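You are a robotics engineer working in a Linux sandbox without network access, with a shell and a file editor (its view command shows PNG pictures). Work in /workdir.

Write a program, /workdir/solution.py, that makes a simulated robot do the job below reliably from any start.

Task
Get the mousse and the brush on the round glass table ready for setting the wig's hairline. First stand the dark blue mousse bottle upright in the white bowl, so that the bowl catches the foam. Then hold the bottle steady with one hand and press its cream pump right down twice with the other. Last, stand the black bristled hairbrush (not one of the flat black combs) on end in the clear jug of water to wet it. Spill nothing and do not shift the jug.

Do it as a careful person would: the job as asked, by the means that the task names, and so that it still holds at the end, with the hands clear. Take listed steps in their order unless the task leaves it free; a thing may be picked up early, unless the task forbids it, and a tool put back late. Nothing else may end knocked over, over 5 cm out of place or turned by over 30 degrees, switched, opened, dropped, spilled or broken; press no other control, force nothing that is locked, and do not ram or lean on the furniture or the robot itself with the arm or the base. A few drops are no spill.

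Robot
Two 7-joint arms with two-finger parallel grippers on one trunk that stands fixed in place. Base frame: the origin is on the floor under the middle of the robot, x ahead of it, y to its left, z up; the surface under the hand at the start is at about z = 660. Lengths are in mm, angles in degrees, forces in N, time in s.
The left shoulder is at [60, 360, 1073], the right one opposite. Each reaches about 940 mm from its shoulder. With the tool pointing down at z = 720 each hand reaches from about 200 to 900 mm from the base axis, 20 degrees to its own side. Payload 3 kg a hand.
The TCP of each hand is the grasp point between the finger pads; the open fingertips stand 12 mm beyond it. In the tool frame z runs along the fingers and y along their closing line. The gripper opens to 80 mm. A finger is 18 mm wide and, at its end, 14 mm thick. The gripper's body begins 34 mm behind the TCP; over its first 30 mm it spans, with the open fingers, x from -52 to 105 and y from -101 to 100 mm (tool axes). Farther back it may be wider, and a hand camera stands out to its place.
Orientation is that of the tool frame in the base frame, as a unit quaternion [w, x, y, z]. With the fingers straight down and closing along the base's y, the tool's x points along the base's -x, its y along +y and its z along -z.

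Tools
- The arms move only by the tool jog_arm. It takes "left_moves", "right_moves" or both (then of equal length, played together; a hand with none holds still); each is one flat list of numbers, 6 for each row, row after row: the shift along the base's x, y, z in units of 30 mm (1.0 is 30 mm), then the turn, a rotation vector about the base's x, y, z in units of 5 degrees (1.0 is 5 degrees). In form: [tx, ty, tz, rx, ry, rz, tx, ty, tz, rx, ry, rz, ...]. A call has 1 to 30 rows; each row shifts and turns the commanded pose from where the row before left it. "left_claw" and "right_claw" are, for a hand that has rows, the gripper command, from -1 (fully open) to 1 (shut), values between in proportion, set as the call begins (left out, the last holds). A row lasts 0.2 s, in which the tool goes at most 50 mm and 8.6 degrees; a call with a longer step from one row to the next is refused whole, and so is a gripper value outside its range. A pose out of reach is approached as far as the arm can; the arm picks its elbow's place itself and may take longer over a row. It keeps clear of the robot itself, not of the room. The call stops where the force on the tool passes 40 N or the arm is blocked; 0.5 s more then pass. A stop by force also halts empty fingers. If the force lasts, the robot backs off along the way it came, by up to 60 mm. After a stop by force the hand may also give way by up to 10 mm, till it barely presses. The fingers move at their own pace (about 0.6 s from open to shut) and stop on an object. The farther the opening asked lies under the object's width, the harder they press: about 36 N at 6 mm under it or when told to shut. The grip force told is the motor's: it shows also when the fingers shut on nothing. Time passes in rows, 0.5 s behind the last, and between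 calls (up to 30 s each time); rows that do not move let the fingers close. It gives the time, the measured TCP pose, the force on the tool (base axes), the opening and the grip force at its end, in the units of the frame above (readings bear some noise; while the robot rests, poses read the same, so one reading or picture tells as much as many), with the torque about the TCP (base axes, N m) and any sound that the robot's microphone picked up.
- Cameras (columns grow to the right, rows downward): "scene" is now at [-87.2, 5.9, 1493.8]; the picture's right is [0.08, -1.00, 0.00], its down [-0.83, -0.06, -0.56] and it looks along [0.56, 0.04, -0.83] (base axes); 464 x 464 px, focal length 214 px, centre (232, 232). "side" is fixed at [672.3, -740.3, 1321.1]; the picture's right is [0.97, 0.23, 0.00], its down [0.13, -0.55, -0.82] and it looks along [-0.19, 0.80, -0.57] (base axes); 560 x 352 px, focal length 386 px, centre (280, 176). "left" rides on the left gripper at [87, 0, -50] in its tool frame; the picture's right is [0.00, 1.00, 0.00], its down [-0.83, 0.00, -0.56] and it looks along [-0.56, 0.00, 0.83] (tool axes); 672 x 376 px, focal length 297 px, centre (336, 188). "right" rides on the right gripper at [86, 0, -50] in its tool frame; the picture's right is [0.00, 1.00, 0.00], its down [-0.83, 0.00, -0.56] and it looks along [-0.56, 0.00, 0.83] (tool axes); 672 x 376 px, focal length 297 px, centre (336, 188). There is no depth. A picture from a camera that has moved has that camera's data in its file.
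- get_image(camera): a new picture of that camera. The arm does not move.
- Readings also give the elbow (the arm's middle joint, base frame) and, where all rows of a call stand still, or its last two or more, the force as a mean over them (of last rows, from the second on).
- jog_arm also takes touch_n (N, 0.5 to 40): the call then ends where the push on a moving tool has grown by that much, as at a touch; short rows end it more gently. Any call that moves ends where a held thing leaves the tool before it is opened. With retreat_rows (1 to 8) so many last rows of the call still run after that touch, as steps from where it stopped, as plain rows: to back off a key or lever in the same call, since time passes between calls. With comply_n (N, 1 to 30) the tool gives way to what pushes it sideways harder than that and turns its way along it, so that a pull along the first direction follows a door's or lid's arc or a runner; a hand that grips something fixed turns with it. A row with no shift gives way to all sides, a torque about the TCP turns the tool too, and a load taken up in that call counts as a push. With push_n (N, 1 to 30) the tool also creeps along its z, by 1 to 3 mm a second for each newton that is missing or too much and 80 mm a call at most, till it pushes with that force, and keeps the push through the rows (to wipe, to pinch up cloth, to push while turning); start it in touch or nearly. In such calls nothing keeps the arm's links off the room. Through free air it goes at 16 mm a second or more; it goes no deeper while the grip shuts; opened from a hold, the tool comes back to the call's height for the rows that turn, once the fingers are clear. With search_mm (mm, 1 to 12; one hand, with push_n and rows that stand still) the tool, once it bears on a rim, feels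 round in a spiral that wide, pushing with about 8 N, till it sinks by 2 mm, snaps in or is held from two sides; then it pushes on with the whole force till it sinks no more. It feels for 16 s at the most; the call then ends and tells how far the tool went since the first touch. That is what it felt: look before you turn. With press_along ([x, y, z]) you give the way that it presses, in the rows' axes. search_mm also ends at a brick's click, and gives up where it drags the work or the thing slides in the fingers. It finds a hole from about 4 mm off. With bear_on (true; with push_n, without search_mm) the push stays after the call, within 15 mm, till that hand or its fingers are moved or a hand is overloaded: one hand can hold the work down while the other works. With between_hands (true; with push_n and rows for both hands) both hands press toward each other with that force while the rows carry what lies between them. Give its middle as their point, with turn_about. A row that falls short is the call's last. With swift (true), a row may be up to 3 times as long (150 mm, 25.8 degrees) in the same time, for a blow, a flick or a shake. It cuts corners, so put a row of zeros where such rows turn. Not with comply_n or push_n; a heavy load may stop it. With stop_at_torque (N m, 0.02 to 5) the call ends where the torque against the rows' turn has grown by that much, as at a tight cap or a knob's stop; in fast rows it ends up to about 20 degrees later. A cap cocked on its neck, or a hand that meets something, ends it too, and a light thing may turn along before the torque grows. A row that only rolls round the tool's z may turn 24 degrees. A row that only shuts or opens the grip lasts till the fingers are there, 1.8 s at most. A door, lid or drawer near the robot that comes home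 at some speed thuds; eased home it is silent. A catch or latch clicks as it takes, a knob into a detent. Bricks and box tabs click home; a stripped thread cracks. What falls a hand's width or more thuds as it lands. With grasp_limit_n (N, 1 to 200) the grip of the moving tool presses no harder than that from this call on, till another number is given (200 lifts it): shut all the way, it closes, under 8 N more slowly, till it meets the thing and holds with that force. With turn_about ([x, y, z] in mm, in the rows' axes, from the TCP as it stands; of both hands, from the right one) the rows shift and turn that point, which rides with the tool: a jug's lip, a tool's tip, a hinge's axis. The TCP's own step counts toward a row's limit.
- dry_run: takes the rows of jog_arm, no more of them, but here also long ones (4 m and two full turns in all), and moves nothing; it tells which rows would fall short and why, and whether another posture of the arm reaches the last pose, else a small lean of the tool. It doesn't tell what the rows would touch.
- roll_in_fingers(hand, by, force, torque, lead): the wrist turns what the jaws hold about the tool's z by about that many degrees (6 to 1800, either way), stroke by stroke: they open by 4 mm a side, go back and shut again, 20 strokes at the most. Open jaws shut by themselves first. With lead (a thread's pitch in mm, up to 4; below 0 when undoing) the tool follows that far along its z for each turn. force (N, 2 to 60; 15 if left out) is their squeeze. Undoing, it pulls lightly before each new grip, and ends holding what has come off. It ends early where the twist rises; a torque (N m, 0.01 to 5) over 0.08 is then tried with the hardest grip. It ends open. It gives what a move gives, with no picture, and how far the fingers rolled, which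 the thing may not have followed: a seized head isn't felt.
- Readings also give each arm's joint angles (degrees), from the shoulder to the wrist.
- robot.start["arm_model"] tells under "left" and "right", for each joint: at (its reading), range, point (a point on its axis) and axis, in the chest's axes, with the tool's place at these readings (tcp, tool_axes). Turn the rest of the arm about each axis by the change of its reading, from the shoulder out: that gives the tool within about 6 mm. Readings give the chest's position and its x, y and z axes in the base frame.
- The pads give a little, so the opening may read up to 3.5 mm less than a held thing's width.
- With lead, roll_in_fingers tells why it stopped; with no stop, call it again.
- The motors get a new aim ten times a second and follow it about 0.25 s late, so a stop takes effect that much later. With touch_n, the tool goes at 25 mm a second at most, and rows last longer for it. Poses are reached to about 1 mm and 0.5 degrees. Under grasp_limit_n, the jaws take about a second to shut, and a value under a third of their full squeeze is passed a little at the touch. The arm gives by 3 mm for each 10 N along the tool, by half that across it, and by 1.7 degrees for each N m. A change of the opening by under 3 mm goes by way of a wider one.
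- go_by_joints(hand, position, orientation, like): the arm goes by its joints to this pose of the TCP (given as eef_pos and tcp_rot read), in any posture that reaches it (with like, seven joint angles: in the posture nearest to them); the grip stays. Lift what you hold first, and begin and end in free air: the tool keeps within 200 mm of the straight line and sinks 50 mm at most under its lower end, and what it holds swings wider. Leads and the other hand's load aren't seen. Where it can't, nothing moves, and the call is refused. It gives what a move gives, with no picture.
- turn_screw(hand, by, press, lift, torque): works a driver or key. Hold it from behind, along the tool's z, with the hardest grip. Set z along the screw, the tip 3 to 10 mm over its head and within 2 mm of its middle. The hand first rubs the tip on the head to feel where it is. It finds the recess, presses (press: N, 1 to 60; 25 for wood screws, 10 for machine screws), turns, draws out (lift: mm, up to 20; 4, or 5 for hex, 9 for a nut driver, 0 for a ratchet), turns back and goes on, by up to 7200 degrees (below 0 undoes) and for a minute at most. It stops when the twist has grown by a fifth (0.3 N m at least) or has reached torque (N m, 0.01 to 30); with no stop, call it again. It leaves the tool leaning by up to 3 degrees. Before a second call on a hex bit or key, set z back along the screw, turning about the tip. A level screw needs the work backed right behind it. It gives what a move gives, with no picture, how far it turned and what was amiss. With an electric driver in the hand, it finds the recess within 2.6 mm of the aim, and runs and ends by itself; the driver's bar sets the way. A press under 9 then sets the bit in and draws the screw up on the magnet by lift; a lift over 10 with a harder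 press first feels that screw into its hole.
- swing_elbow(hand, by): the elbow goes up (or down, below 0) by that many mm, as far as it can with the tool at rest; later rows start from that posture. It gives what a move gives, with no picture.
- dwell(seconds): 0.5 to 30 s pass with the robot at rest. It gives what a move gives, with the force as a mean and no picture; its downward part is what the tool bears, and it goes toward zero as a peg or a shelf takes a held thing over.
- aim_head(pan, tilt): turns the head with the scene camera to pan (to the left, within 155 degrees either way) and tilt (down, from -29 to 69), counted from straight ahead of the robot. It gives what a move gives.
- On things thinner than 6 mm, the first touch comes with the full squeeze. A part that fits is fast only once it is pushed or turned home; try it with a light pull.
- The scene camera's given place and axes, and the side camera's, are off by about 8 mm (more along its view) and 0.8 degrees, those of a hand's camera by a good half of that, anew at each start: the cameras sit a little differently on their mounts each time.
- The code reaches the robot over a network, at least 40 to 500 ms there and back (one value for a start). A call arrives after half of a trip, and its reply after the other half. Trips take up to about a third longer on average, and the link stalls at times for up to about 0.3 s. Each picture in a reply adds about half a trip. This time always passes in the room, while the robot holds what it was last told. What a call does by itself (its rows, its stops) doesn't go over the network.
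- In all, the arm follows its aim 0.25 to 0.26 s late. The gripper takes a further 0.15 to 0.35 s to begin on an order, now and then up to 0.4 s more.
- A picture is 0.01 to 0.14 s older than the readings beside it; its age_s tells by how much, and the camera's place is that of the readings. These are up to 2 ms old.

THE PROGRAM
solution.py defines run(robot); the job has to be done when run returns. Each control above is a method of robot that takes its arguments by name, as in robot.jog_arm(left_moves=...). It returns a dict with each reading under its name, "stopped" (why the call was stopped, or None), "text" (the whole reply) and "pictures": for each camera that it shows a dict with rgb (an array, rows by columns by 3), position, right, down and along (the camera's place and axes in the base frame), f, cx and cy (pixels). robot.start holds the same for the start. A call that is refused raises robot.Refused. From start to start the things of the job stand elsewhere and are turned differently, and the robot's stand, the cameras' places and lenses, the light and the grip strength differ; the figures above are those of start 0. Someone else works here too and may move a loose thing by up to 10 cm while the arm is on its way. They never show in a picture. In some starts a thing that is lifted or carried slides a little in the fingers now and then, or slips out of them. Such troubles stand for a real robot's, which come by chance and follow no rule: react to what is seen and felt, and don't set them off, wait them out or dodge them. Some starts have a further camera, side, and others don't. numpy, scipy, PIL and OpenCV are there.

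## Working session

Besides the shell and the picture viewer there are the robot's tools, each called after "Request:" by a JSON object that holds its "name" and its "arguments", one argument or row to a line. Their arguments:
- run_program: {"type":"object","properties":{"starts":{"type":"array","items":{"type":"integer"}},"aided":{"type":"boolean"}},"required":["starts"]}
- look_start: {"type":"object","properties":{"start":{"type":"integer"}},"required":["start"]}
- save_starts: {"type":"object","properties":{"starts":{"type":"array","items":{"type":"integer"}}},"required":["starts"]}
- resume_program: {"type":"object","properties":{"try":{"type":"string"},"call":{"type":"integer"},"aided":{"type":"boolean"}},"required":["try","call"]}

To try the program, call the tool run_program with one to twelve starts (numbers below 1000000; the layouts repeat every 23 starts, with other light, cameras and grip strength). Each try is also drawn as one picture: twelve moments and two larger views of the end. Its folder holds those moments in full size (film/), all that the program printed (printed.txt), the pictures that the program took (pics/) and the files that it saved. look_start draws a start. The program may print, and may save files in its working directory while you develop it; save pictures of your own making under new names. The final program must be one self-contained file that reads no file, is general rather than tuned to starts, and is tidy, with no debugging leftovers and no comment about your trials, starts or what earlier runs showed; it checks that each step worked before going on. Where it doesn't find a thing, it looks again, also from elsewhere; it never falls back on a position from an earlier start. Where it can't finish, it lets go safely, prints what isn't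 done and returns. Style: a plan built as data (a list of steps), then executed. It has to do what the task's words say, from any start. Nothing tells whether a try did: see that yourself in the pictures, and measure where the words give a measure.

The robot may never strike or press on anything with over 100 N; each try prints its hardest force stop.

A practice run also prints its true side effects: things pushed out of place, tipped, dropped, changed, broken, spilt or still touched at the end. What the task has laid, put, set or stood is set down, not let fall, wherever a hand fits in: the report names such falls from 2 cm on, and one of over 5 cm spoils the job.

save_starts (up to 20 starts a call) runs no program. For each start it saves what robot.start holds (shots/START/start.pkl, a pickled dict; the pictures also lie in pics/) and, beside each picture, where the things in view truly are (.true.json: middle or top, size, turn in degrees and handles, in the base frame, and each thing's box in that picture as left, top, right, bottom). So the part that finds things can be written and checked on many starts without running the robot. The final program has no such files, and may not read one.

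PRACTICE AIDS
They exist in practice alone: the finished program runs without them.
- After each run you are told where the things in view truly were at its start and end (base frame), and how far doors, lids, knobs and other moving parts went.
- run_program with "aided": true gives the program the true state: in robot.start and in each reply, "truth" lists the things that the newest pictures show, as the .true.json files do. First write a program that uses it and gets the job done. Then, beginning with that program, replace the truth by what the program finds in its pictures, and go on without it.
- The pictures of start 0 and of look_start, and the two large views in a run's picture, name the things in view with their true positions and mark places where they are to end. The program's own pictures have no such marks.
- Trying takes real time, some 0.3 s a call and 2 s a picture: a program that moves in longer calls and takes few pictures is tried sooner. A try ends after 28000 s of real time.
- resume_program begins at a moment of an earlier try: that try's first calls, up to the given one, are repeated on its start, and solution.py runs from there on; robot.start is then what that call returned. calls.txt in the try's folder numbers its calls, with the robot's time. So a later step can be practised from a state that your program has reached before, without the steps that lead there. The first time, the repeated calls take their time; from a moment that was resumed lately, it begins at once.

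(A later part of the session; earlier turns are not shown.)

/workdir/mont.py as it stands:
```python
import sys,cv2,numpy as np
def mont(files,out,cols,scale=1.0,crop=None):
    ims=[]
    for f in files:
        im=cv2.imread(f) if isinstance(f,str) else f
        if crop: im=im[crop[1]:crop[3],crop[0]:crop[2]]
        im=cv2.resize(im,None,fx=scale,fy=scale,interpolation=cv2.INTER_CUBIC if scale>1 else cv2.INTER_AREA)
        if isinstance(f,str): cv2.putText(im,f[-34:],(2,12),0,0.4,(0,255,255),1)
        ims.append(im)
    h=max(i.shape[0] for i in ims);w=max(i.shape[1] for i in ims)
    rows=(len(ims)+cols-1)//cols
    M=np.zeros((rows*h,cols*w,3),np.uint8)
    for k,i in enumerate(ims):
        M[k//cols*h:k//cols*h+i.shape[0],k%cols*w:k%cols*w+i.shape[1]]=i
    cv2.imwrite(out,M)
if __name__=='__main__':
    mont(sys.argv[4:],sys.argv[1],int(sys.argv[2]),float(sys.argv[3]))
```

View /workdir/v/a.png

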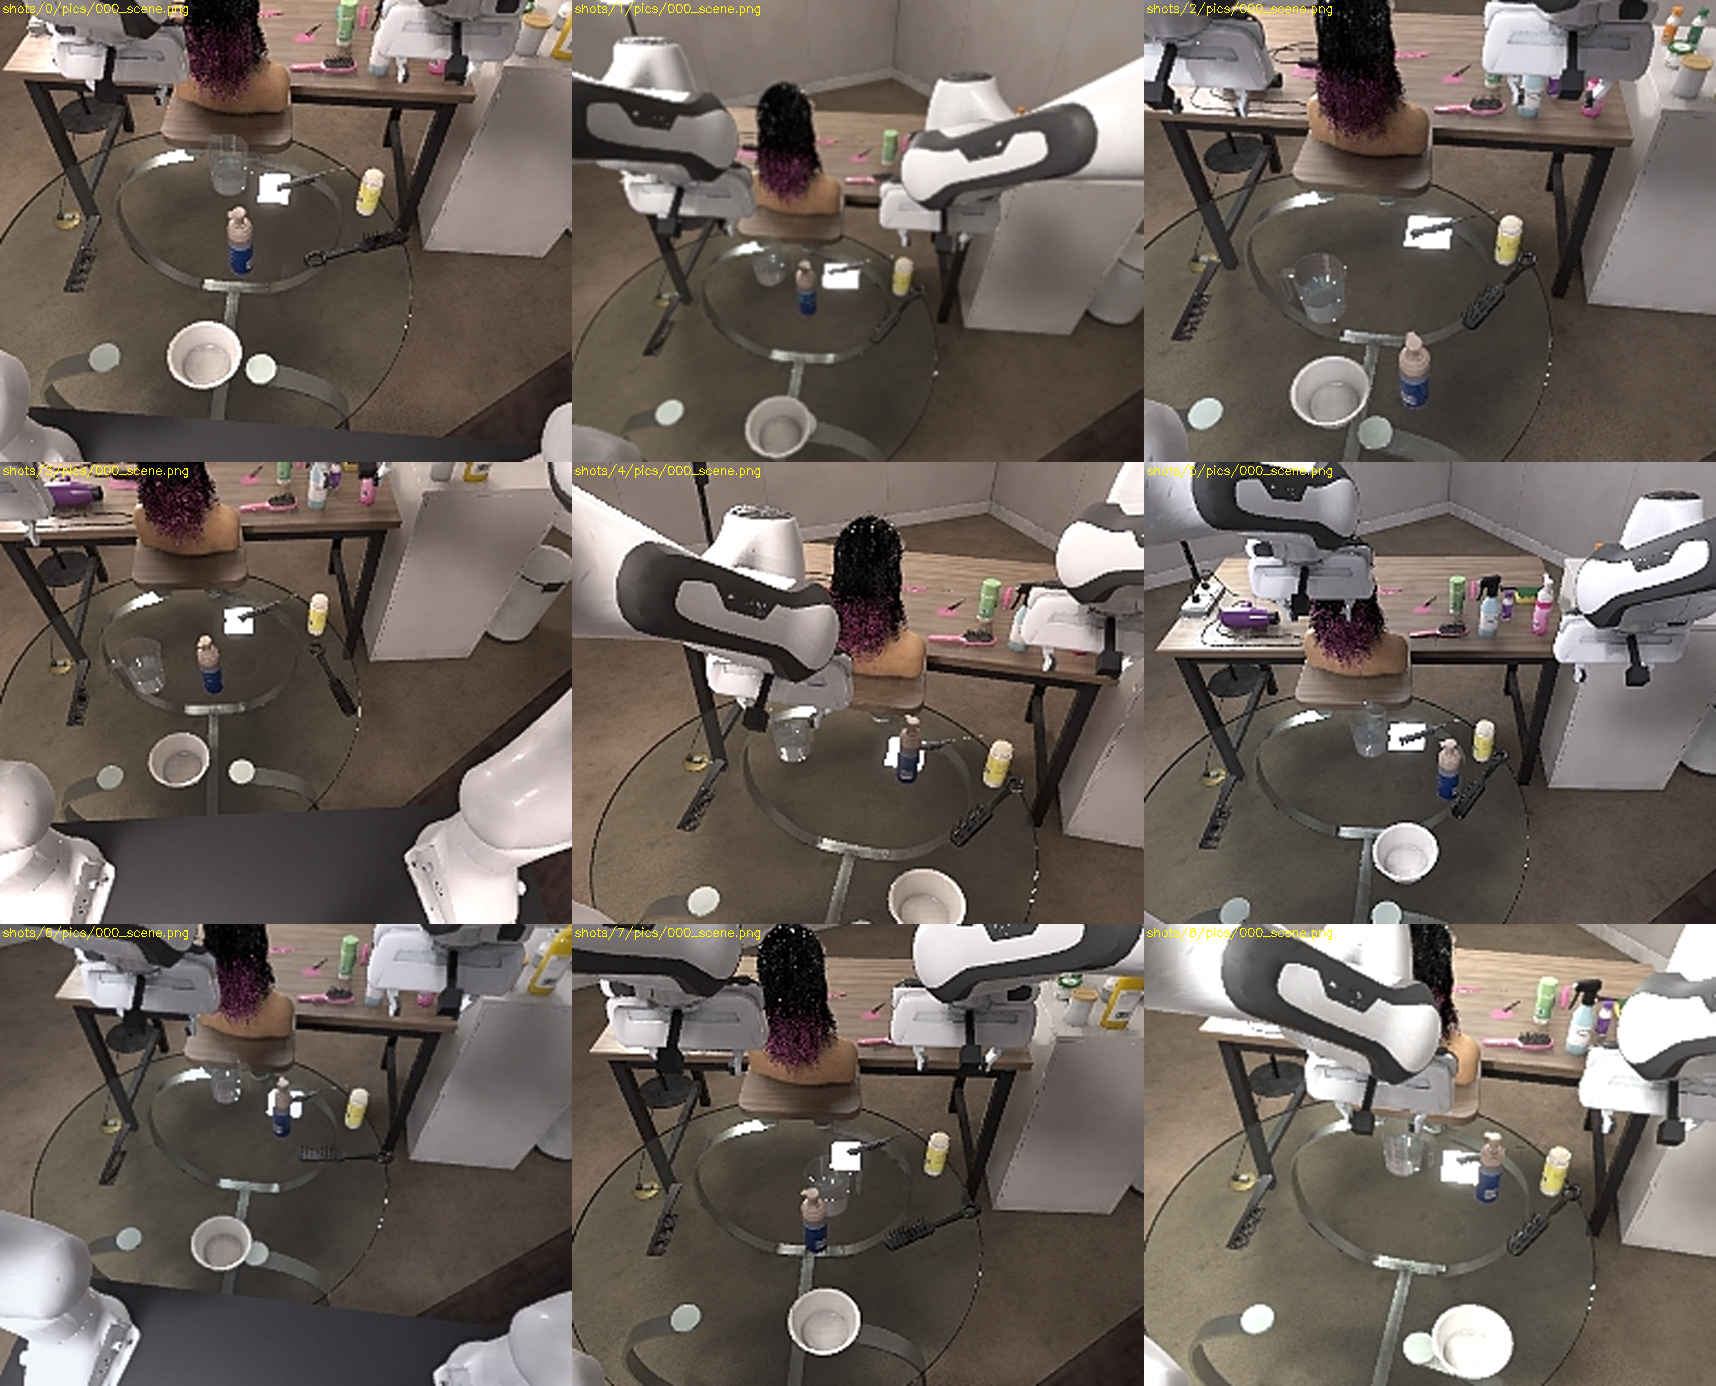

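View /workdir/v/b.png

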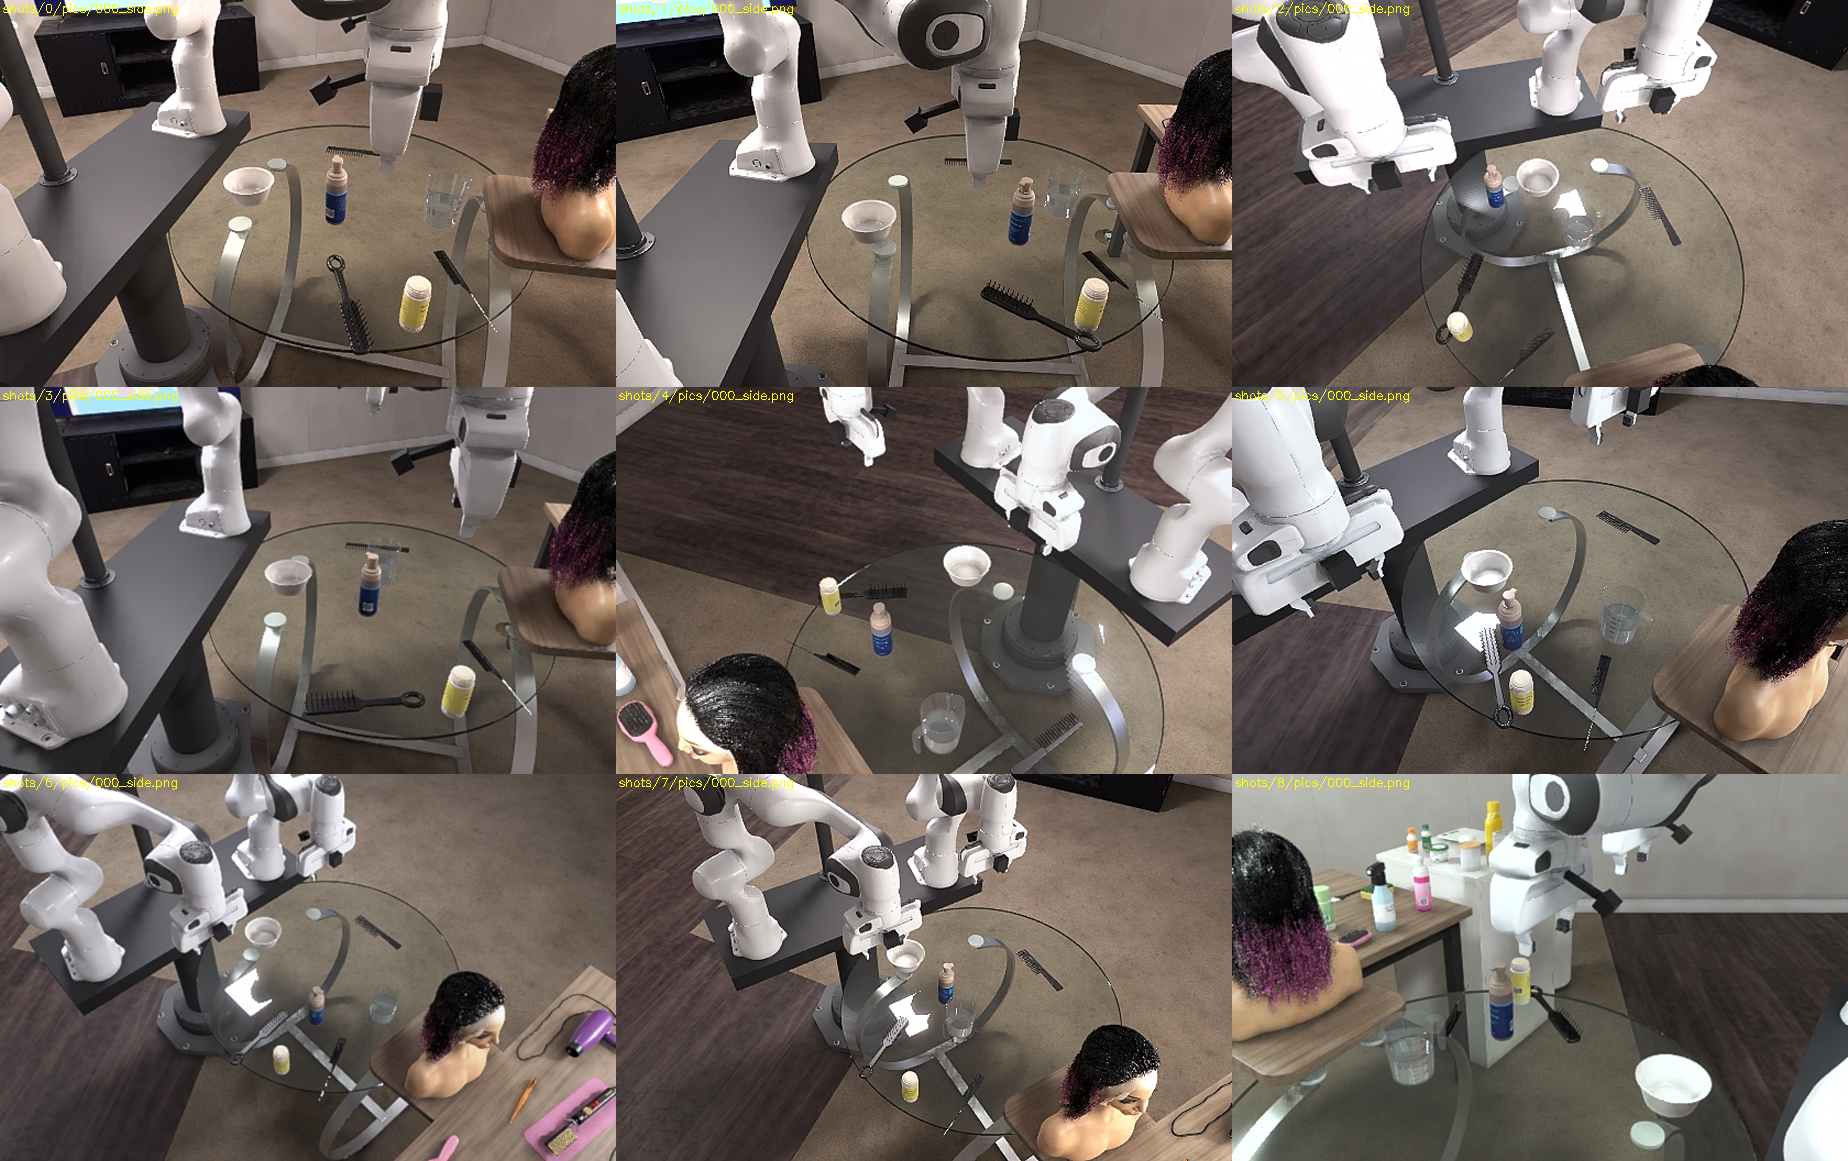

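View /workdir/v/c.png

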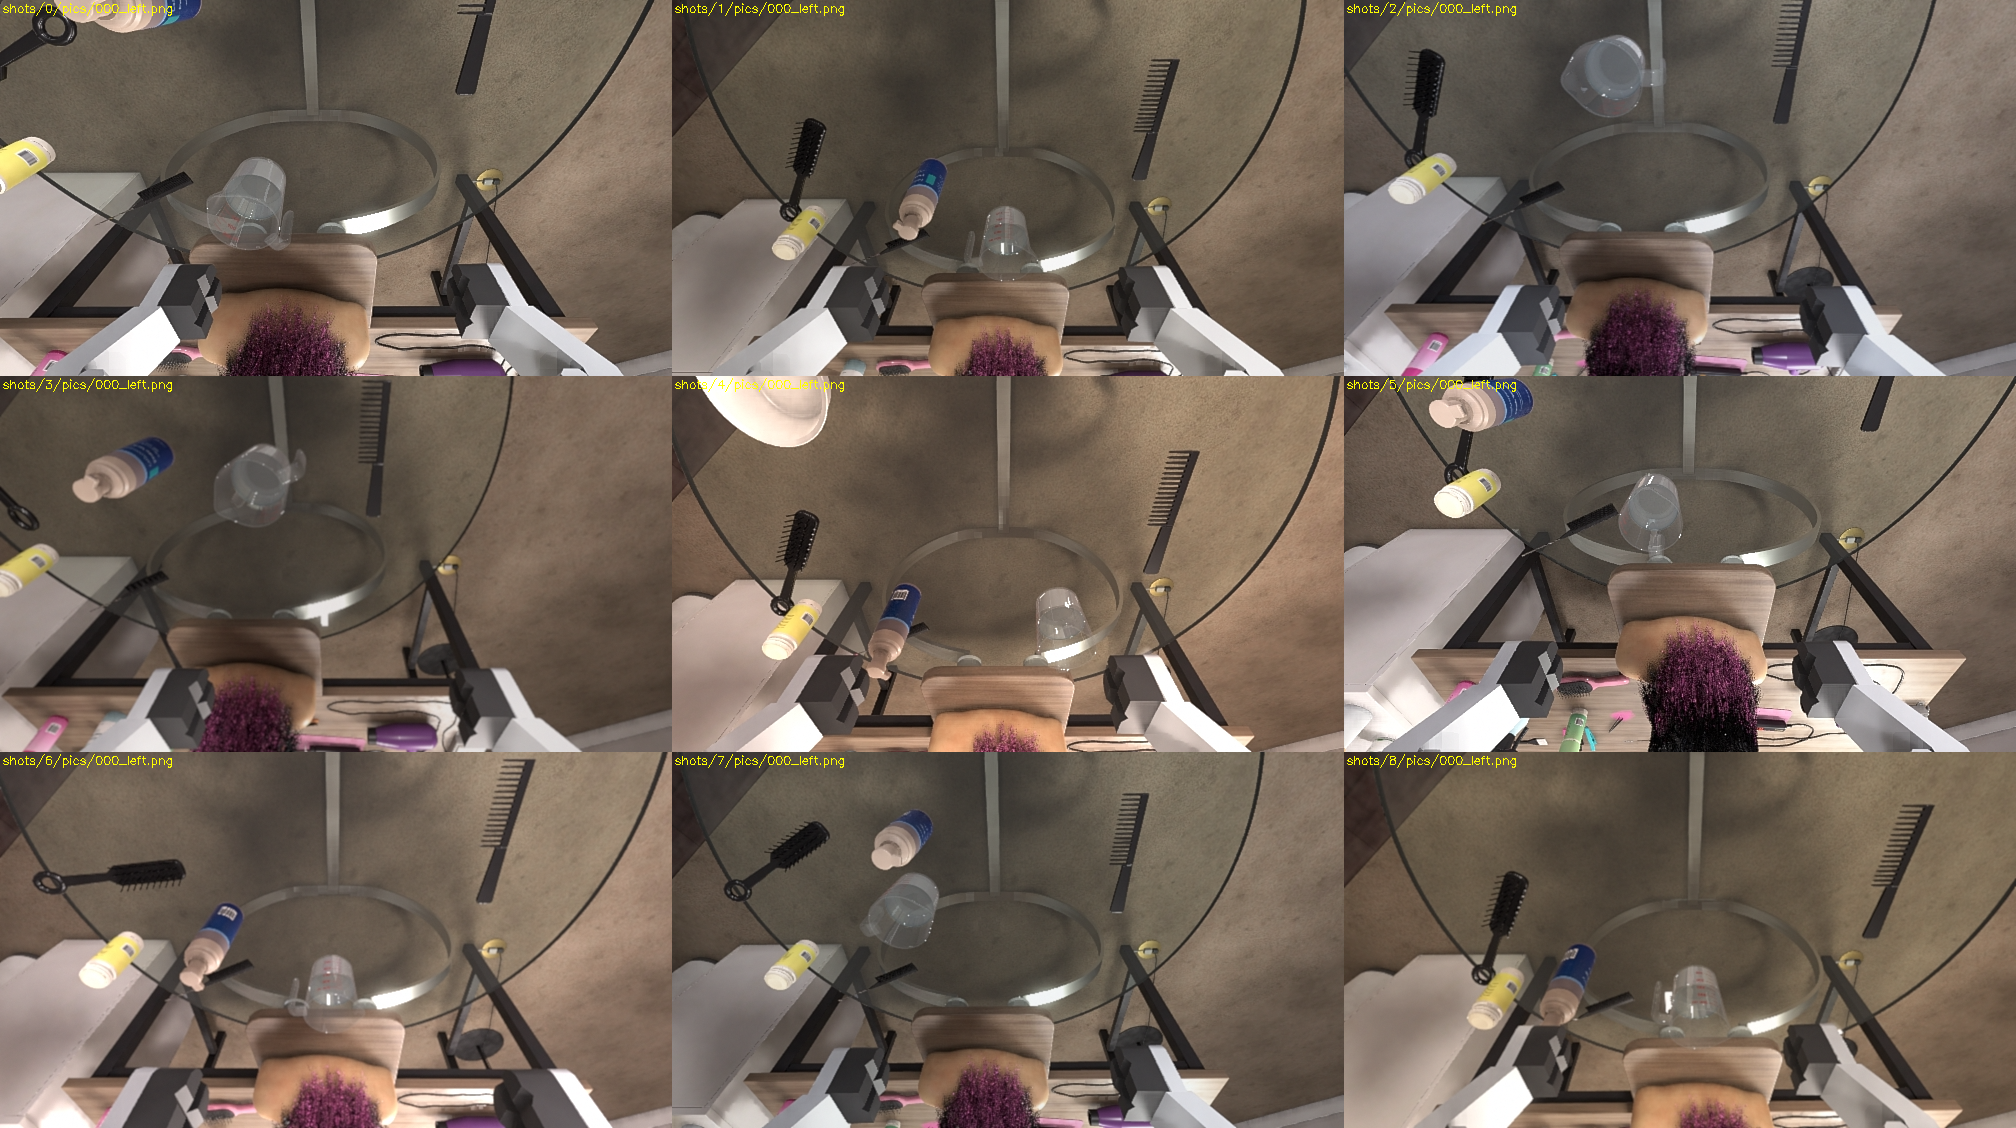

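View /workdir/v/d.png

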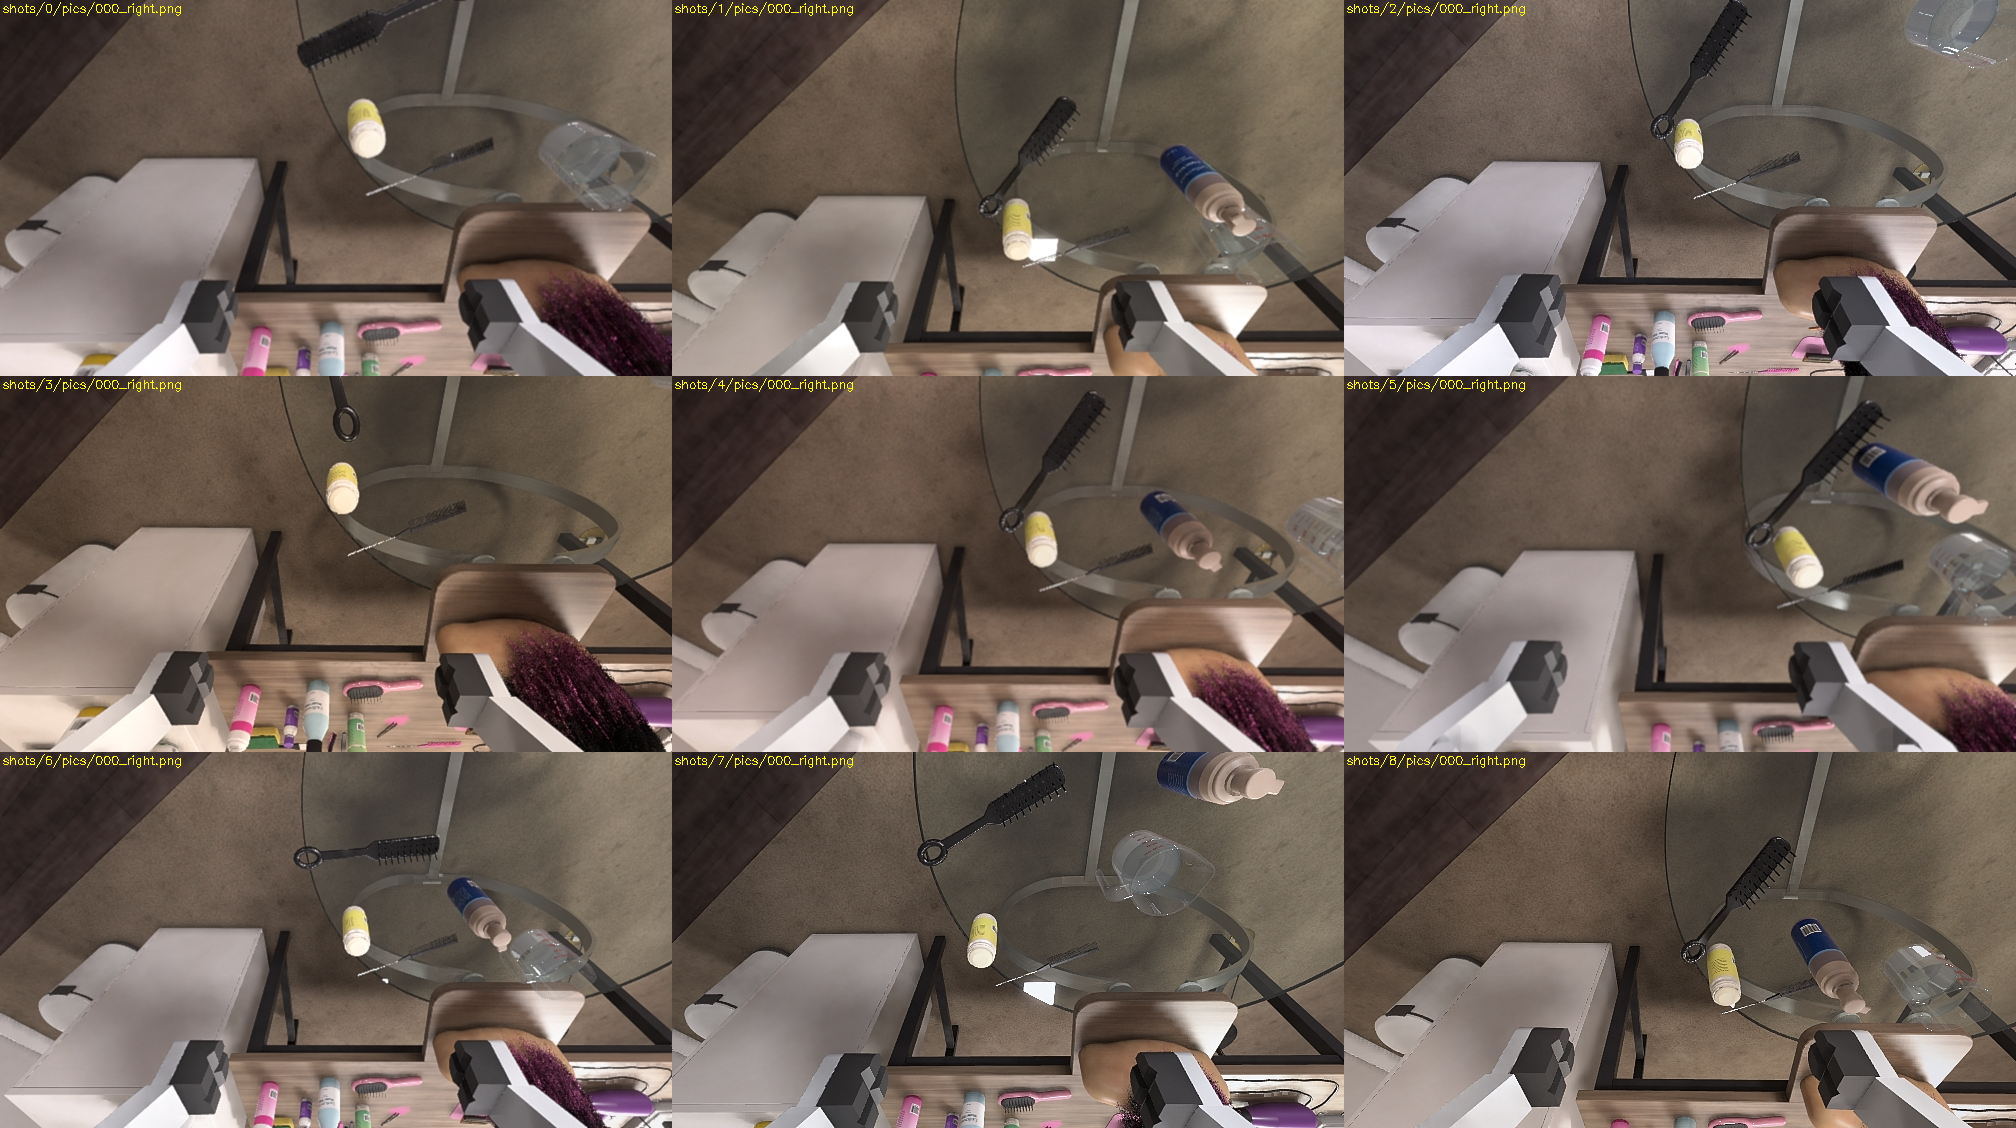

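```bash
cd /workdir; mkdir -p dev; cat > dev/base.py <<'E'
import pickle, time
import numpy as np, cv2
from scipy.spatial.transform import Rotation as Rot
np.set_printoptions(suppress=True,precision=1,linewidth=200)
UP=np.array([0,0,1.])
def unit(v): v=np.asarray(v,float); return v/np.linalg.norm(v)
def hdg(a): a=np.radians(a); return np.array([np.cos(a),np.sin(a),0])
def frame(z,x):
    z=unit(z); x=unit(np.asarray(x,float)-z*np.dot(x,z)); return np.column_stack([x,np.cross(z,x),z])
def q2m(q): return Rot.from_quat([q[1],q[2],q[3],q[0]]).as_matrix()
def m2q(R): q=Rot.from_matrix(R).as_quat(); return [float(q[3]),float(q[0]),float(q[1]),float(q[2])]
CAMP=np.array([86.5,0,-50]); CAMR=np.column_stack([[0,1,0],[-.8272,0,-.562],[-.562,0,.8272]])
def campose(pos,target,down):
    a=unit(np.array(target,float)-pos); d=unit(np.array(down,float)-a*np.dot(down,a)); C=np.column_stack([np.cross(d,a),d,a])
    R=C@CAMR.T; R=Rot.from_matrix(R).as_matrix(); return np.array(pos)-R@CAMP,R
class Arm:
    def __init__(s,start,h):
        m=start['arm_model'][h]; C=np.array(start['chest axes']).T; o=np.array(start['chest position'])
        s.at=np.array(m['at']); s.rng=np.array(m['range']); s.pt=np.array(m['point'])@C.T+o; s.ax=np.array(m['axis'])@C.T
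        s.ax/=np.linalg.norm(s.ax,axis=1)[:,None]
        s.tcp=C@m['tcp']+o; s.R=C@np.array(m['tool_axes']).T
    def fk(s,q):
        Rs=Rot.from_rotvec(s.ax*np.radians(np.array(q)-s.at)[:,None]).as_matrix()
        R=np.eye(3);t=np.zeros(3);P=[];A=[]
        for i in range(7):
            P.append(R@s.pt[i]+t);A.append(R@s.ax[i])
            t=t+R@(s.pt[i]-Rs[i]@s.pt[i]);R=R@Rs[i]
        return R@s.tcp+t,R@s.R,np.array(P),np.array(A)
    def ik(s,p,R,q,n=60):
        q=np.array(q,float)
        for k in range(n):
            t,M,P,A=s.fk(q); e=np.r_[(p-t)/300,Rot.from_matrix(R@M.T).as_rotvec()]
            if np.abs(e).max()<1e-3: return q
            J=np.r_[np.cross(A,t-P).T/300,A.T]
            dq=J.T@np.linalg.solve(J@J.T+1e-3*np.eye(6),e); dq*=min(1,.4/np.abs(dq).max())
            q=np.clip(q+np.degrees(dq),s.rng[:,0]+3,s.rng[:,1]-3)
        return None
class Bot:
    def __init__(s,robot):
        s.r=robot; s.s=robot.start; s.truth={}; s.n=0; s.up(robot.start)
    def up(s,o):
        if 'left_eef_pos' in o: s.s=o
        t=o.get('truth') or []
        if isinstance(t,dict): t=t['things']
        for x in t: s.truth[x['name']]=x
        return o
    def pose(s,h): return np.array(s.s[h+'_eef_pos']),q2m(s.s[h+'_tcp_rot'])
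    def say(s,h,tag=''):
        o=s.s; print(tag,h,'t',o['t'],o[h+'_eef_pos'],'F',o[h+'_ft_force'],'M',o[h+'_moment'],'op',o[h+'_opening'],o[h+'_gripper_force'],'q',o[h+'_joint angles'],o['stopped'])
    def move(s,h,p=None,R=None,v=40,w=7,**kw):
        p0,R0=s.pose(h); p=p0 if p is None else np.array(p,float); R=R0 if R is None else R
        d=p-p0; r=Rot.from_matrix(R@R0.T).as_rotvec(degrees=True)
        n=max(1,int(np.ceil(max(np.linalg.norm(d)/v,np.linalg.norm(r)/w))))
        row=[float(x) for x in np.r_[d/30,r/5]/n]
        while n>0:
            k=min(n,30); n-=k
            o=s.up(s.r.jog_arm(**{h+'_moves':row*k},**kw))
            if o['stopped']: break
        p1,R1=s.pose(h)
        s.say(h,'move err %.1f %.1f'%(np.linalg.norm(p1-p),np.degrees(Rot.from_matrix(R@R1.T).magnitude())))
        return o
    def grip(s,h,mm,n=1,**kw):
        o=s.up(s.r.jog_arm(**{h+'_moves':[0.]*6*n,h+'_claw':1-mm/40},**kw)); s.say(h,'grip'); return o
    def joints(s,h,p,R,like=None):
        kw={} if like is None else {'like':[float(x) for x in like]}
        try: o=s.up(s.r.go_by_joints(hand=h,position=[float(x) for x in p],orientation=m2q(R),**kw)); s.say(h,'joints'); return o
        except s.r.Refused as e: print('refused',e)
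    def pic(s,c,tag=''):
        o=s.up(s.r.get_image(camera=c)); P=o['pictures'][c]
        pickle.dump(dict(P,cam=c,truth=dict(s.truth),state={k:v for k,v in s.s.items() if k not in('pictures','truth')}),open(f'p{s.n:02d}_{c}_{tag}.pkl','wb')); s.n+=1
        return P
E
cat dev/base.py > solution.py; cat >> solution.py <<'E'
def run(robot):
    b=Bot(robot)
    print(type(robot.start.get('truth')))
    jug=np.array([780,155,717]); bot=np.array([529,98,760]); br=np.array([599,-151,671]); bowl=np.array([291,139,690])
    o=b.move('right',*campose(br+[-60,0,260],br,[1,0,0])); print(o['text'],list(o),list(o['pictures']))
    b.pic('right','brush')
    b.move('right',*campose(br+[-170,-70,130],br,[0,0,1])); b.pic('right','brush')
    b.move('right',[550,-300,950],frame([0,0,-1],[-1,0,0]))
    b.move('left',*campose(jug+[-30,0,260],jug,[1,0,0])); b.pic('left','jug')
    b.move('left',*campose(jug+[-130,130,150],jug,[0,0,1])); b.pic('left','jug')
    b.move('left',[600,250,980])
    b.move('left',*campose(bot+[-10,0,230],bot,[1,0,0])); b.pic('left','bottle')
    b.move('left',*campose(bowl+[0,0,300],bowl+[60,0,0],[1,0,0])); b.pic('left','bowl')
    b.move('left',[500,300,950],frame([0,0,-1],[-1,0,0]))
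    R=frame([0.3,-1,-.15],[0,0,1])
    print(robot.dry_run(left_moves=[0,0,0]+list(Rot.from_matrix(R@b.pose('left')[1].T).as_rotvec(degrees=True)/5)))
    b.joints('left',[480,260,900],R)
    b.move('left',[490,230,760],frame([0.3,-1,0],[0,0,1])); b.pic('left','bottle'); b.pic('side'); b.pic('scene')
    b.move('left',[512,155,745]); b.pic('left','bottle')
    b.move('left',[490,260,760]); 
    b.move('left',[700,260,745],frame([0.7,-1,0],[0,0,1])); b.pic('left','jug')
    b.move('left',[600,260,800]); b.move('left',[550,100,980],frame([0,-1,0],[0,0,1]))
    b.move('right',[550,-120,900],frame([0,0,-1],[-1,0,0]));b.pic('left','hand')
    b.move('right',[550,-80,900],frame([0,0,-1],[0,-1,0]));b.pic('left','hand')
    b.grip('right',0)
    b.move('right',[550,-120,900],frame([0,0,-1],[-1,0,0]));b.pic('left','hand');b.pic('side')
E
```

```text
(no output)
```

Request:
{"name": "run_program", "arguments": {
  "starts": [0],
  "aided": true
}}

```text
start 0: the program ran to its end; ended at 52 s after 36 calls; force stops 0; side effects: none; picture: runs/003_start0/film.png
truly, at the start (base frame, mm): foam mousse bottle middle [529.0, 98.0, 733.0], turned -161.0 degrees; tint bowl top [291.0, 139.0, 664.0], turned 50.0 degrees; foam mousse pump middle [529.0, 99.0, 821.0], slid to -0.0 (shut 0.0, open 13.0); vent brush middle [599.0, -151.0, 671.0], turned -67.0 degrees; water jug middle [787.0, 161.0, 717.0], turned 39.0 degrees; yellow stick wax middle [727.0, -177.0, 760.0], slid to 8.0 (shut 0.0, open 8.0); yellow hair wax stick middle [727.0, -177.0, 718.0], turned 68.0 degrees; yellow wax stick twist base middle [727.0, -177.0, 666.0], turned to 540.0 degrees (shut 0.0, open 540.0); wide-tooth comb middle [540.0, 443.0, 663.0], turned -180.0 degrees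; hair lock middle [976.0, 200.0, 873.0]; hair lock middle [984.0, 224.0, 873.0]; hair lock middle [978.0, 175.0, 873.0]; hair lock middle [1002.0, 244.0, 871.0]; hair lock middle [991.0, 152.0, 872.0]; hair lock middle [1027.0, 258.0, 874.0]
truly, at the end (base frame, mm): foam mousse bottle middle [529.0, 98.0, 733.0], turned -161.0 degrees; tint bowl top [291.0, 139.0, 664.0], turned 50.0 degrees; foam mousse pump middle [529.0, 99.0, 821.0], slid to -0.0 (shut 0.0, open 13.0); vent brush middle [599.0, -151.0, 671.0], turned -67.0 degrees; water jug middle [787.0, 161.0, 717.0], turned 39.0 degrees; yellow stick wax middle [727.0, -177.0, 760.0], slid to 8.0 (shut 0.0, open 8.0); yellow hair wax stick middle [727.0, -177.0, 718.0], turned 68.0 degrees; yellow wax stick twist base middle [727.0, -177.0, 666.0], turned to 540.0 degrees (shut 0.0, open 540.0); tail comb middle [825.0, -64.0, 662.0], turned 115.0 degrees; tint bowl middle [291.0, 139.0, 689.0], turned 50.0 degrees; hair lock middle [978.0, 175.0, 873.0]; hair lock middle [976.0, 200.0, 873.0]
truly, parts that move: foam mousse pump slides from 0 (shut) to 13 (open) mm: -0 at the start, -0 to -0 on the way, -0 at the end; yellow stick wax slides from 0 (shut) to 8 (open) mm: 8 at the start, 8 to 8 on the way, 8 at the end; yellow wax stick twist base turns from 0 (shut) to 540 (open) degrees: 540 at the start, 540 to 540 on the way, 540 at the end
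 wax', 'centre': [727.0, -177.0, 760.0], 'moves': 'slides', 'axis': [0.0, 0.0, 1.0], 'now': 8.0, 'shut_open': [0.0, 8.0]}, {'name': 'yellow hair wax stick', 'centre': [727.0, -177.0, 718.0], 'size': [46.0, 46.0, 93.0], 'yaw': 68.0, 'tilt': 0, 'foot_top_z': [672.0, 765.0]}, {'name': 'wide-tooth comb', 'centre': [540.0, 443.0, 663.0], 'size': [210.0, 46.0, 6.0], 'yaw': -180.0, 'tilt': 0, 'foot_top_z': [660.0, 666.0]}, {'name': 'yellow wax stick twist base', 'centre': [727.0, -177.0, 666.0], 'handles': [[727.0, -177.0, 665.0]], 'moves': 'turns', 'axis': [0.0, 0.0, 1.0], 'pivot': [727.0, -177.0, 665.0], 'now': 540.0, 'shut_open': [0.0, 540.0]}, {'name': 'tint bowl', 'centre': [291.0, 139.0, 689.0], 'size': [132.0, 129.0, 57.0], 'yaw': 50.0, 'tilt': 0, 'foot_top_z': [660.0, 717.0]}], 'pictures': {}}
joints left t 27.1 [480.0, 259.5, 900.2] F [-0.9, -0.4, 1.0] M [0.01, 0.0, 0.01] op 80.1 0.1 q [-39.2, 16.5, 26.2, 148.6, 88.0, 74.5, 16.9] None
move err 3.2 0.5 left t 28.6 [487.8, 231.0, 757.9] F [0.3, 0.4, 0.0] M [0.0, 0.0, 0.0] op 80.1 0.0 q [-34.9, 50.5, 21.3, 132.5, 86.2, 74.0, 0.1] None
move err 2.7 0.2 left t 31.4 [513.4, 154.5, 747.3] F [0.8, 0.2, 0.0] M [0.0, -0.02, 0.0] op 80.1 0.1 q [-28.5, 55.4, 26.4, 127.5, 94.4, 68.8, -1.6] None
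move err 2.4 0.2 left t 33.4 [492.0, 261.4, 760.0] F [0.6, 0.1, -1.8] M [-0.02, 0.02, -0.04] op 80.1 0.0 q [-36.5, 49.5, 19.1, 131.5, 82.9, 75.7, 2.2] None
move err 1.3 0.2 left t 35.4 [699.0, 260.7, 745.3] F [0.3, 1.1, 0.0] M [-0.01, -0.04, -0.03] op 80.1 0.2 q [-29.6, 62.4, 24.5, 103.5, 101.7, 65.2, 10.6] None
move err 1.3 0.4 left t 37.3 [599.6, 259.2, 799.0] F [1.3, 1.2, 0.0] M [0.03, 0.0, -0.05] op 80.1 0.0 q [-37.4, 47.2, 27.4, 127.6, 105.2, 68.5, 2.7] None
move err 2.1 0.6 left t 39.6 [551.7, 98.7, 980.2] F [-0.6, 0.3, -1.1] M [-0.02, -0.01, -0.03] op 80.1 0.1 q [-30.4, 24.9, 39.3, 129.5, 87.3, 73.9, 30.5] None
move err 1.7 0.3 right t 41.6 [551.2, -121.2, 899.9] F [-0.2, -0.1, 0.0] M [0.05, 0.02, -0.02] op 80.2 0.0 q [11.2, 14.7, 14.7, 127.8, -6.2, 38.2, 30.5] None
move err 1.1 0.5 right t 45.5 [549.9, -78.9, 900.1] F [-0.1, -0.4, -0.4] M [-0.02, 0.0, 0.01] op 80.2 0.0 q [2.4, 19.0, 27.7, 123.4, -13.7, 40.7, -51.0] None
grip right t 47.6 [549.9, -78.9, 900.2] F [0.7, 0.7, -0.7] M [-0.02, 0.01, -0.02] op 0.0 28.3 q [2.4, 19.0, 27.7, 123.5, -13.6, 40.7, -50.8] None
move err 0.9 0.3 right t 51.0 [549.5, -120.7, 899.6] F [-0.8, -0.2, -0.5] M [0.01, 0.0, -0.05] op 0.0 28.0 q [11.9, 14.4, 14.1, 128.3, -5.6, 37.8, 29.8] None
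```

```bash
cd /workdir; ls -R runs/003_start0 | head -70; cut -c1-500 runs/003_start0/printed.txt | head -50; head -5 runs/003_start0/calls.txt | cut -c1-300; python3 mont.py v/a.png 3 1 runs/003_start0/pics/*.png
```

```text
runs/003_start0:
calls.txt
film
film.png
p00_right_brush.pkl
p01_right_brush.pkl
p02_left_jug.pkl
p03_left_jug.pkl
p04_left_bottle.pkl
p05_left_bowl.pkl
p06_left_bottle.pkl
p07_side_.pkl
p08_scene_.pkl
p09_left_bottle.pkl
p10_left_jug.pkl
p11_left_hand.pkl
p12_left_hand.pkl
p13_left_hand.pkl
p14_side_.pkl
pics
printed.txt
solution.py

runs/003_start0/film:
00_0s.png
01_7s.png
02_13s.png
03_18s.png
04_24s.png
05_29s.png
06_29s.png
07_30s.png
08_35s.png
09_42s.png
10_48s.png
11_52s.png

runs/003_start0/pics:
000_left.json
000_left.png
000_right.json
000_right.png
000_scene.json
000_scene.png
000_side.json
000_side.png
002_right.json
002_right.png
004_right.json
004_right.png
008_left.json
008_left.png
011_left.json
011_left.png
015_left.json
015_left.png
017_left.json
017_left.png
023_left.json
023_left.png
025_side.json
025_side.png
026_scene.json
026_scene.png
028_left.json
028_left.png
032_left.json
032_left.png
037_left.json
037_left.png
<class 'list'>
move err 2.2 0.3 right t 1.9 [599.9, -150.4, 854.4] F [-0.1, -0.3, 0.9] M [-0.05, -0.03, -0.01] op 80.2 0.1 q [12.7, 32.8, 7.4, 103.1, 3.0, 64.4, 17.9] None
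t: 1.9
left_eef_pos: [602.6, 276.1, 1014.7]
left_tcp_rot: [0.0, 0.0, 1.0, 0.0]
left_ft_force: [-0.7, -0.1, -0.6]
left_moment: [0.03, -0.03, 0.0]
left_opening: 80.1
left_gripper_force: 0.0
left_joint angles: [5.2, 3.8, 3.6, 122.5, -0.3, 53.6, 9.0]
left_elbow: [161.6, 345.0, 1384.1]
right_eef_pos: [599.9, -150.4, 854.4]
right_tcp_rot: [-0.183, 0.0, 0.983, -0.002]
right_ft_force: [-0.1, -0.3, 0.9]
right_moment: [-0.05, -0.03, -0.01]
right_opening: 80.2
right_gripper_force: 0.1
right_joint angles: [12.7, 32.8, 7.4, 103.1, 3.0, 64.4, 17.9]
right_elbow: [292.5, -293.5, 1293.8]
right joints allow a turn about the tool's z of: [110.0, -260.0]
chest position: [-0.2, -0.1, 1073.2]
chest axes: [[1.0, 0.0, 0.0003], [0.0, 1.0, 0.0001], [-0.0003, -0.0001, 1.0]]
head pan, tilt: [4.4, 55.9] ['stopped', 'text', 't', 'left_eef_pos', 'left_tcp_rot', 'left_ft_force', 'left_moment', 'left_opening', 'left_gripper_force', 'left_joint angles', 'left_elbow', 'right_eef_pos', 'right_tcp_rot', 'right_ft_force', 'right_moment', 'right_opening', 'right_gripper_force', 'right_joint angles', 'right_elbow', "right joints allow a turn about the tool's z of", 'chest position', 'chest axes', 'head pan, tilt', 'truth', 'pictures'] []
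move err 1.0 0.6 right t 4.6 [521.0, -183.6, 784.0] F [0.1, 0.1, 1.2] M [-0.01, 0.0, -0.02] op 80.2 0.0 q [20.1, 26.4, -1.7, 147.0, -10.3, -13.8, 6.6] None
move err 1.1 0.4 right t 7.0 [549.7, -300.8, 949.3] F [0.1, 0.2, -0.1] M [0.01, -0.01, -0.06] op 80.2 0.1 q [-1.0, 0.9, 7.9, 137.3, -0.6, 41.7, 7.6] None
move err 56.3 5.7 left t 9.7 [761.2, 182.3, 917.9] F [-0.2, -1.0, -0.4] M [0.0, 0.0, 0.03] op 80.1 0.0 q [11.6, 69.5, 3.7, 27.5, 1.7, 104.2, 13.7] None
move err 2.6 0.5 left t 13.1 [716.9, 216.3, 845.7] F [0.9, 0.1, 0.0] M [-0.01, 0.0, 0.0] op 80.1 0.0 q [-6.1, 35.8, 18.1, 110.1, -1.9, 21.8, -35.4] None
move err 2.0 0.3 left t 15.6 [602.0, 249.8, 980.0] F [0.5, -0.2, 0.3] M [0.01, 0.01, 0.02] op 80.1 0.1 q [-18.5, 3.1, 29.0, 134.2, 15.8, 30.1, -47.4] None
move err 0.5 0.5 left t 18.4 [565.9, 97.9, 901.7] F [-0.2, -0.7, 0.1] M [-0.02, -0.01, -0.03] op 80.1 0.1 q [2.7, 35.0, 24.5, 96.0, 0.0, 80.3, 27.2] None
move err 2.5 0.5 left t 21.0 [350.3, 136.7, 910.0] F [0.6, 0.3, 0.3] M [0.01, 0.01, 0.02] op 80.1 0.0 q [1.5, -5.1, 31.4, 148.2, 17.7, 57.1, 19.6] None
move err 1.7 0.4 left t 23.7 [500.9, 301.3, 949.5] F [0.3, 0.1, -0.2] M [0.02, 0.03, 0.0] op 80.1 0.2 q [-10.8, -6.9, 18.6, 146.2, 3.4, 40.7, 5.3] None
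{'stopped': None, 'text': 'every row is in reach', 'every row is in reach': '', 'truth': [{'name': 'foam mousse bottle', 'centre': [529.0, 98.0, 733.0], 'size': [49.0, 49.0, 146.0], 'yaw': -161.0, 'tilt': 0, 'foot_top_z': [660.0, 806.0]}, {'name': 'tint bowl', 'top': [291.0, 139.0, 664.0], 'size': [65.0, 65.0], 'yaw': 50.0}, {'name': 'foam mousse pump', 'centre': [529.0, 99.0, 821.0], 'handles': [[529.0, 98.0, 833.0]], 'moves': 'slides', 'axis': [0.0, 0.0, -1.0], 'now': -0.0, 'shut_open': [0.0, 
joints left t 27.1 [480.0, 259.5, 900.2] F [-0.9, -0.4, 1.0] M [0.01, 0.0, 0.01] op 80.1 0.1 q [-39.2, 16.5, 26.2, 148.6, 88.0, 74.5, 16.9] None
move err 3.2 0.5 left t 28.6 [487.8, 231.0, 757.9] F [0.3, 0.4, 0.0] M [0.0, 0.0, 0.0] op 80.1 0.0 q [-34.9, 50.5, 21.3, 132.5, 86.2, 74.0, 0.1] None
move err 2.7 0.2 left t 31.4 [513.4, 154.5, 747.3] F [0.8, 0.2, 0.0] M [0.0, -0.02, 0.0] op 80.1 0.1 q [-28.5, 55.4, 26.4, 127.5, 94.4, 68.8, -1.6] None
move err 2.4 0.2 left t 33.4 [492.0, 261.4, 760.0] F [0.6, 0.1, -1.8] M [-0.02, 0.02, -0.04] op 80.1 0.0 q [-36.5, 49.5, 19.1, 131.5, 82.9, 75.7, 2.2] None
move err 1.3 0.2 left t 35.4 [699.0, 260.7, 745.3] F [0.3, 1.1, 0.0] M [-0.01, -0.04, -0.03] op 80.1 0.2 q [-29.6, 62.4, 24.5, 103.5, 101.7, 65.2, 10.6] None
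move err 1.3 0.4 left t 37.3 [599.6, 259.2, 799.0] F [1.3, 1.2, 0.0] M [0.03, 0.0, -0.05] op 80.1 0.0 q [-37.4, 47.2, 27.4, 127.6, 105.2, 68.5, 2.7] None
move err 2.1 0.6 left t 39.6 [551.7, 98.7, 980.2] F [-0.6, 0.3, -1.1] M [-0.02, -0.01, -0.03] op 80.1 0.1 q [-30.4, 24.9, 39.3, 129.5, 87.3, 73.9, 30.5] None
move err 1.7 0.3 right t 41.6 [551.2, -121.2, 899.9] F [-0.2, -0.1, 0.0] M [0.05, 0.02, -0.02] op 80.2 0.0 q [11.2, 14.7, 14.7, 127.8, -6.2, 38.2, 30.5] None
move err 1.1 0.5 right t 45.5 [549.9, -78.9, 900.1] F [-0.1, -0.4, -0.4] M [-0.02, 0.0, 0.01] op 80.2 0.0 q [2.4, 19.0, 27.7, 123.4, -13.7, 40.7, -51.0] None
grip right t 47.6 [549.9, -78.9, 900.2] F [0.7, 0.7, -0.7] M [-0.02, 0.01, -0.02] op 0.0 28.3 q [2.4, 19.0, 27.7, 123.5, -13.6, 40.7, -50.8] None
move err 0.9 0.3 right t 51.0 [549.5, -120.7, 899.6] F [-0.8, -0.2, -0.5] M [0.01, 0.0, -0.05] op 0.0 28.0 q [11.9, 14.4, 14.1, 128.3, -5.6, 37.8, 29.8] None
1 1.9 s jog_arm
2 2.2 s get_image
3 4.6 s jog_arm
4 4.9 s get_image
5 7.0 s jog_arm
```

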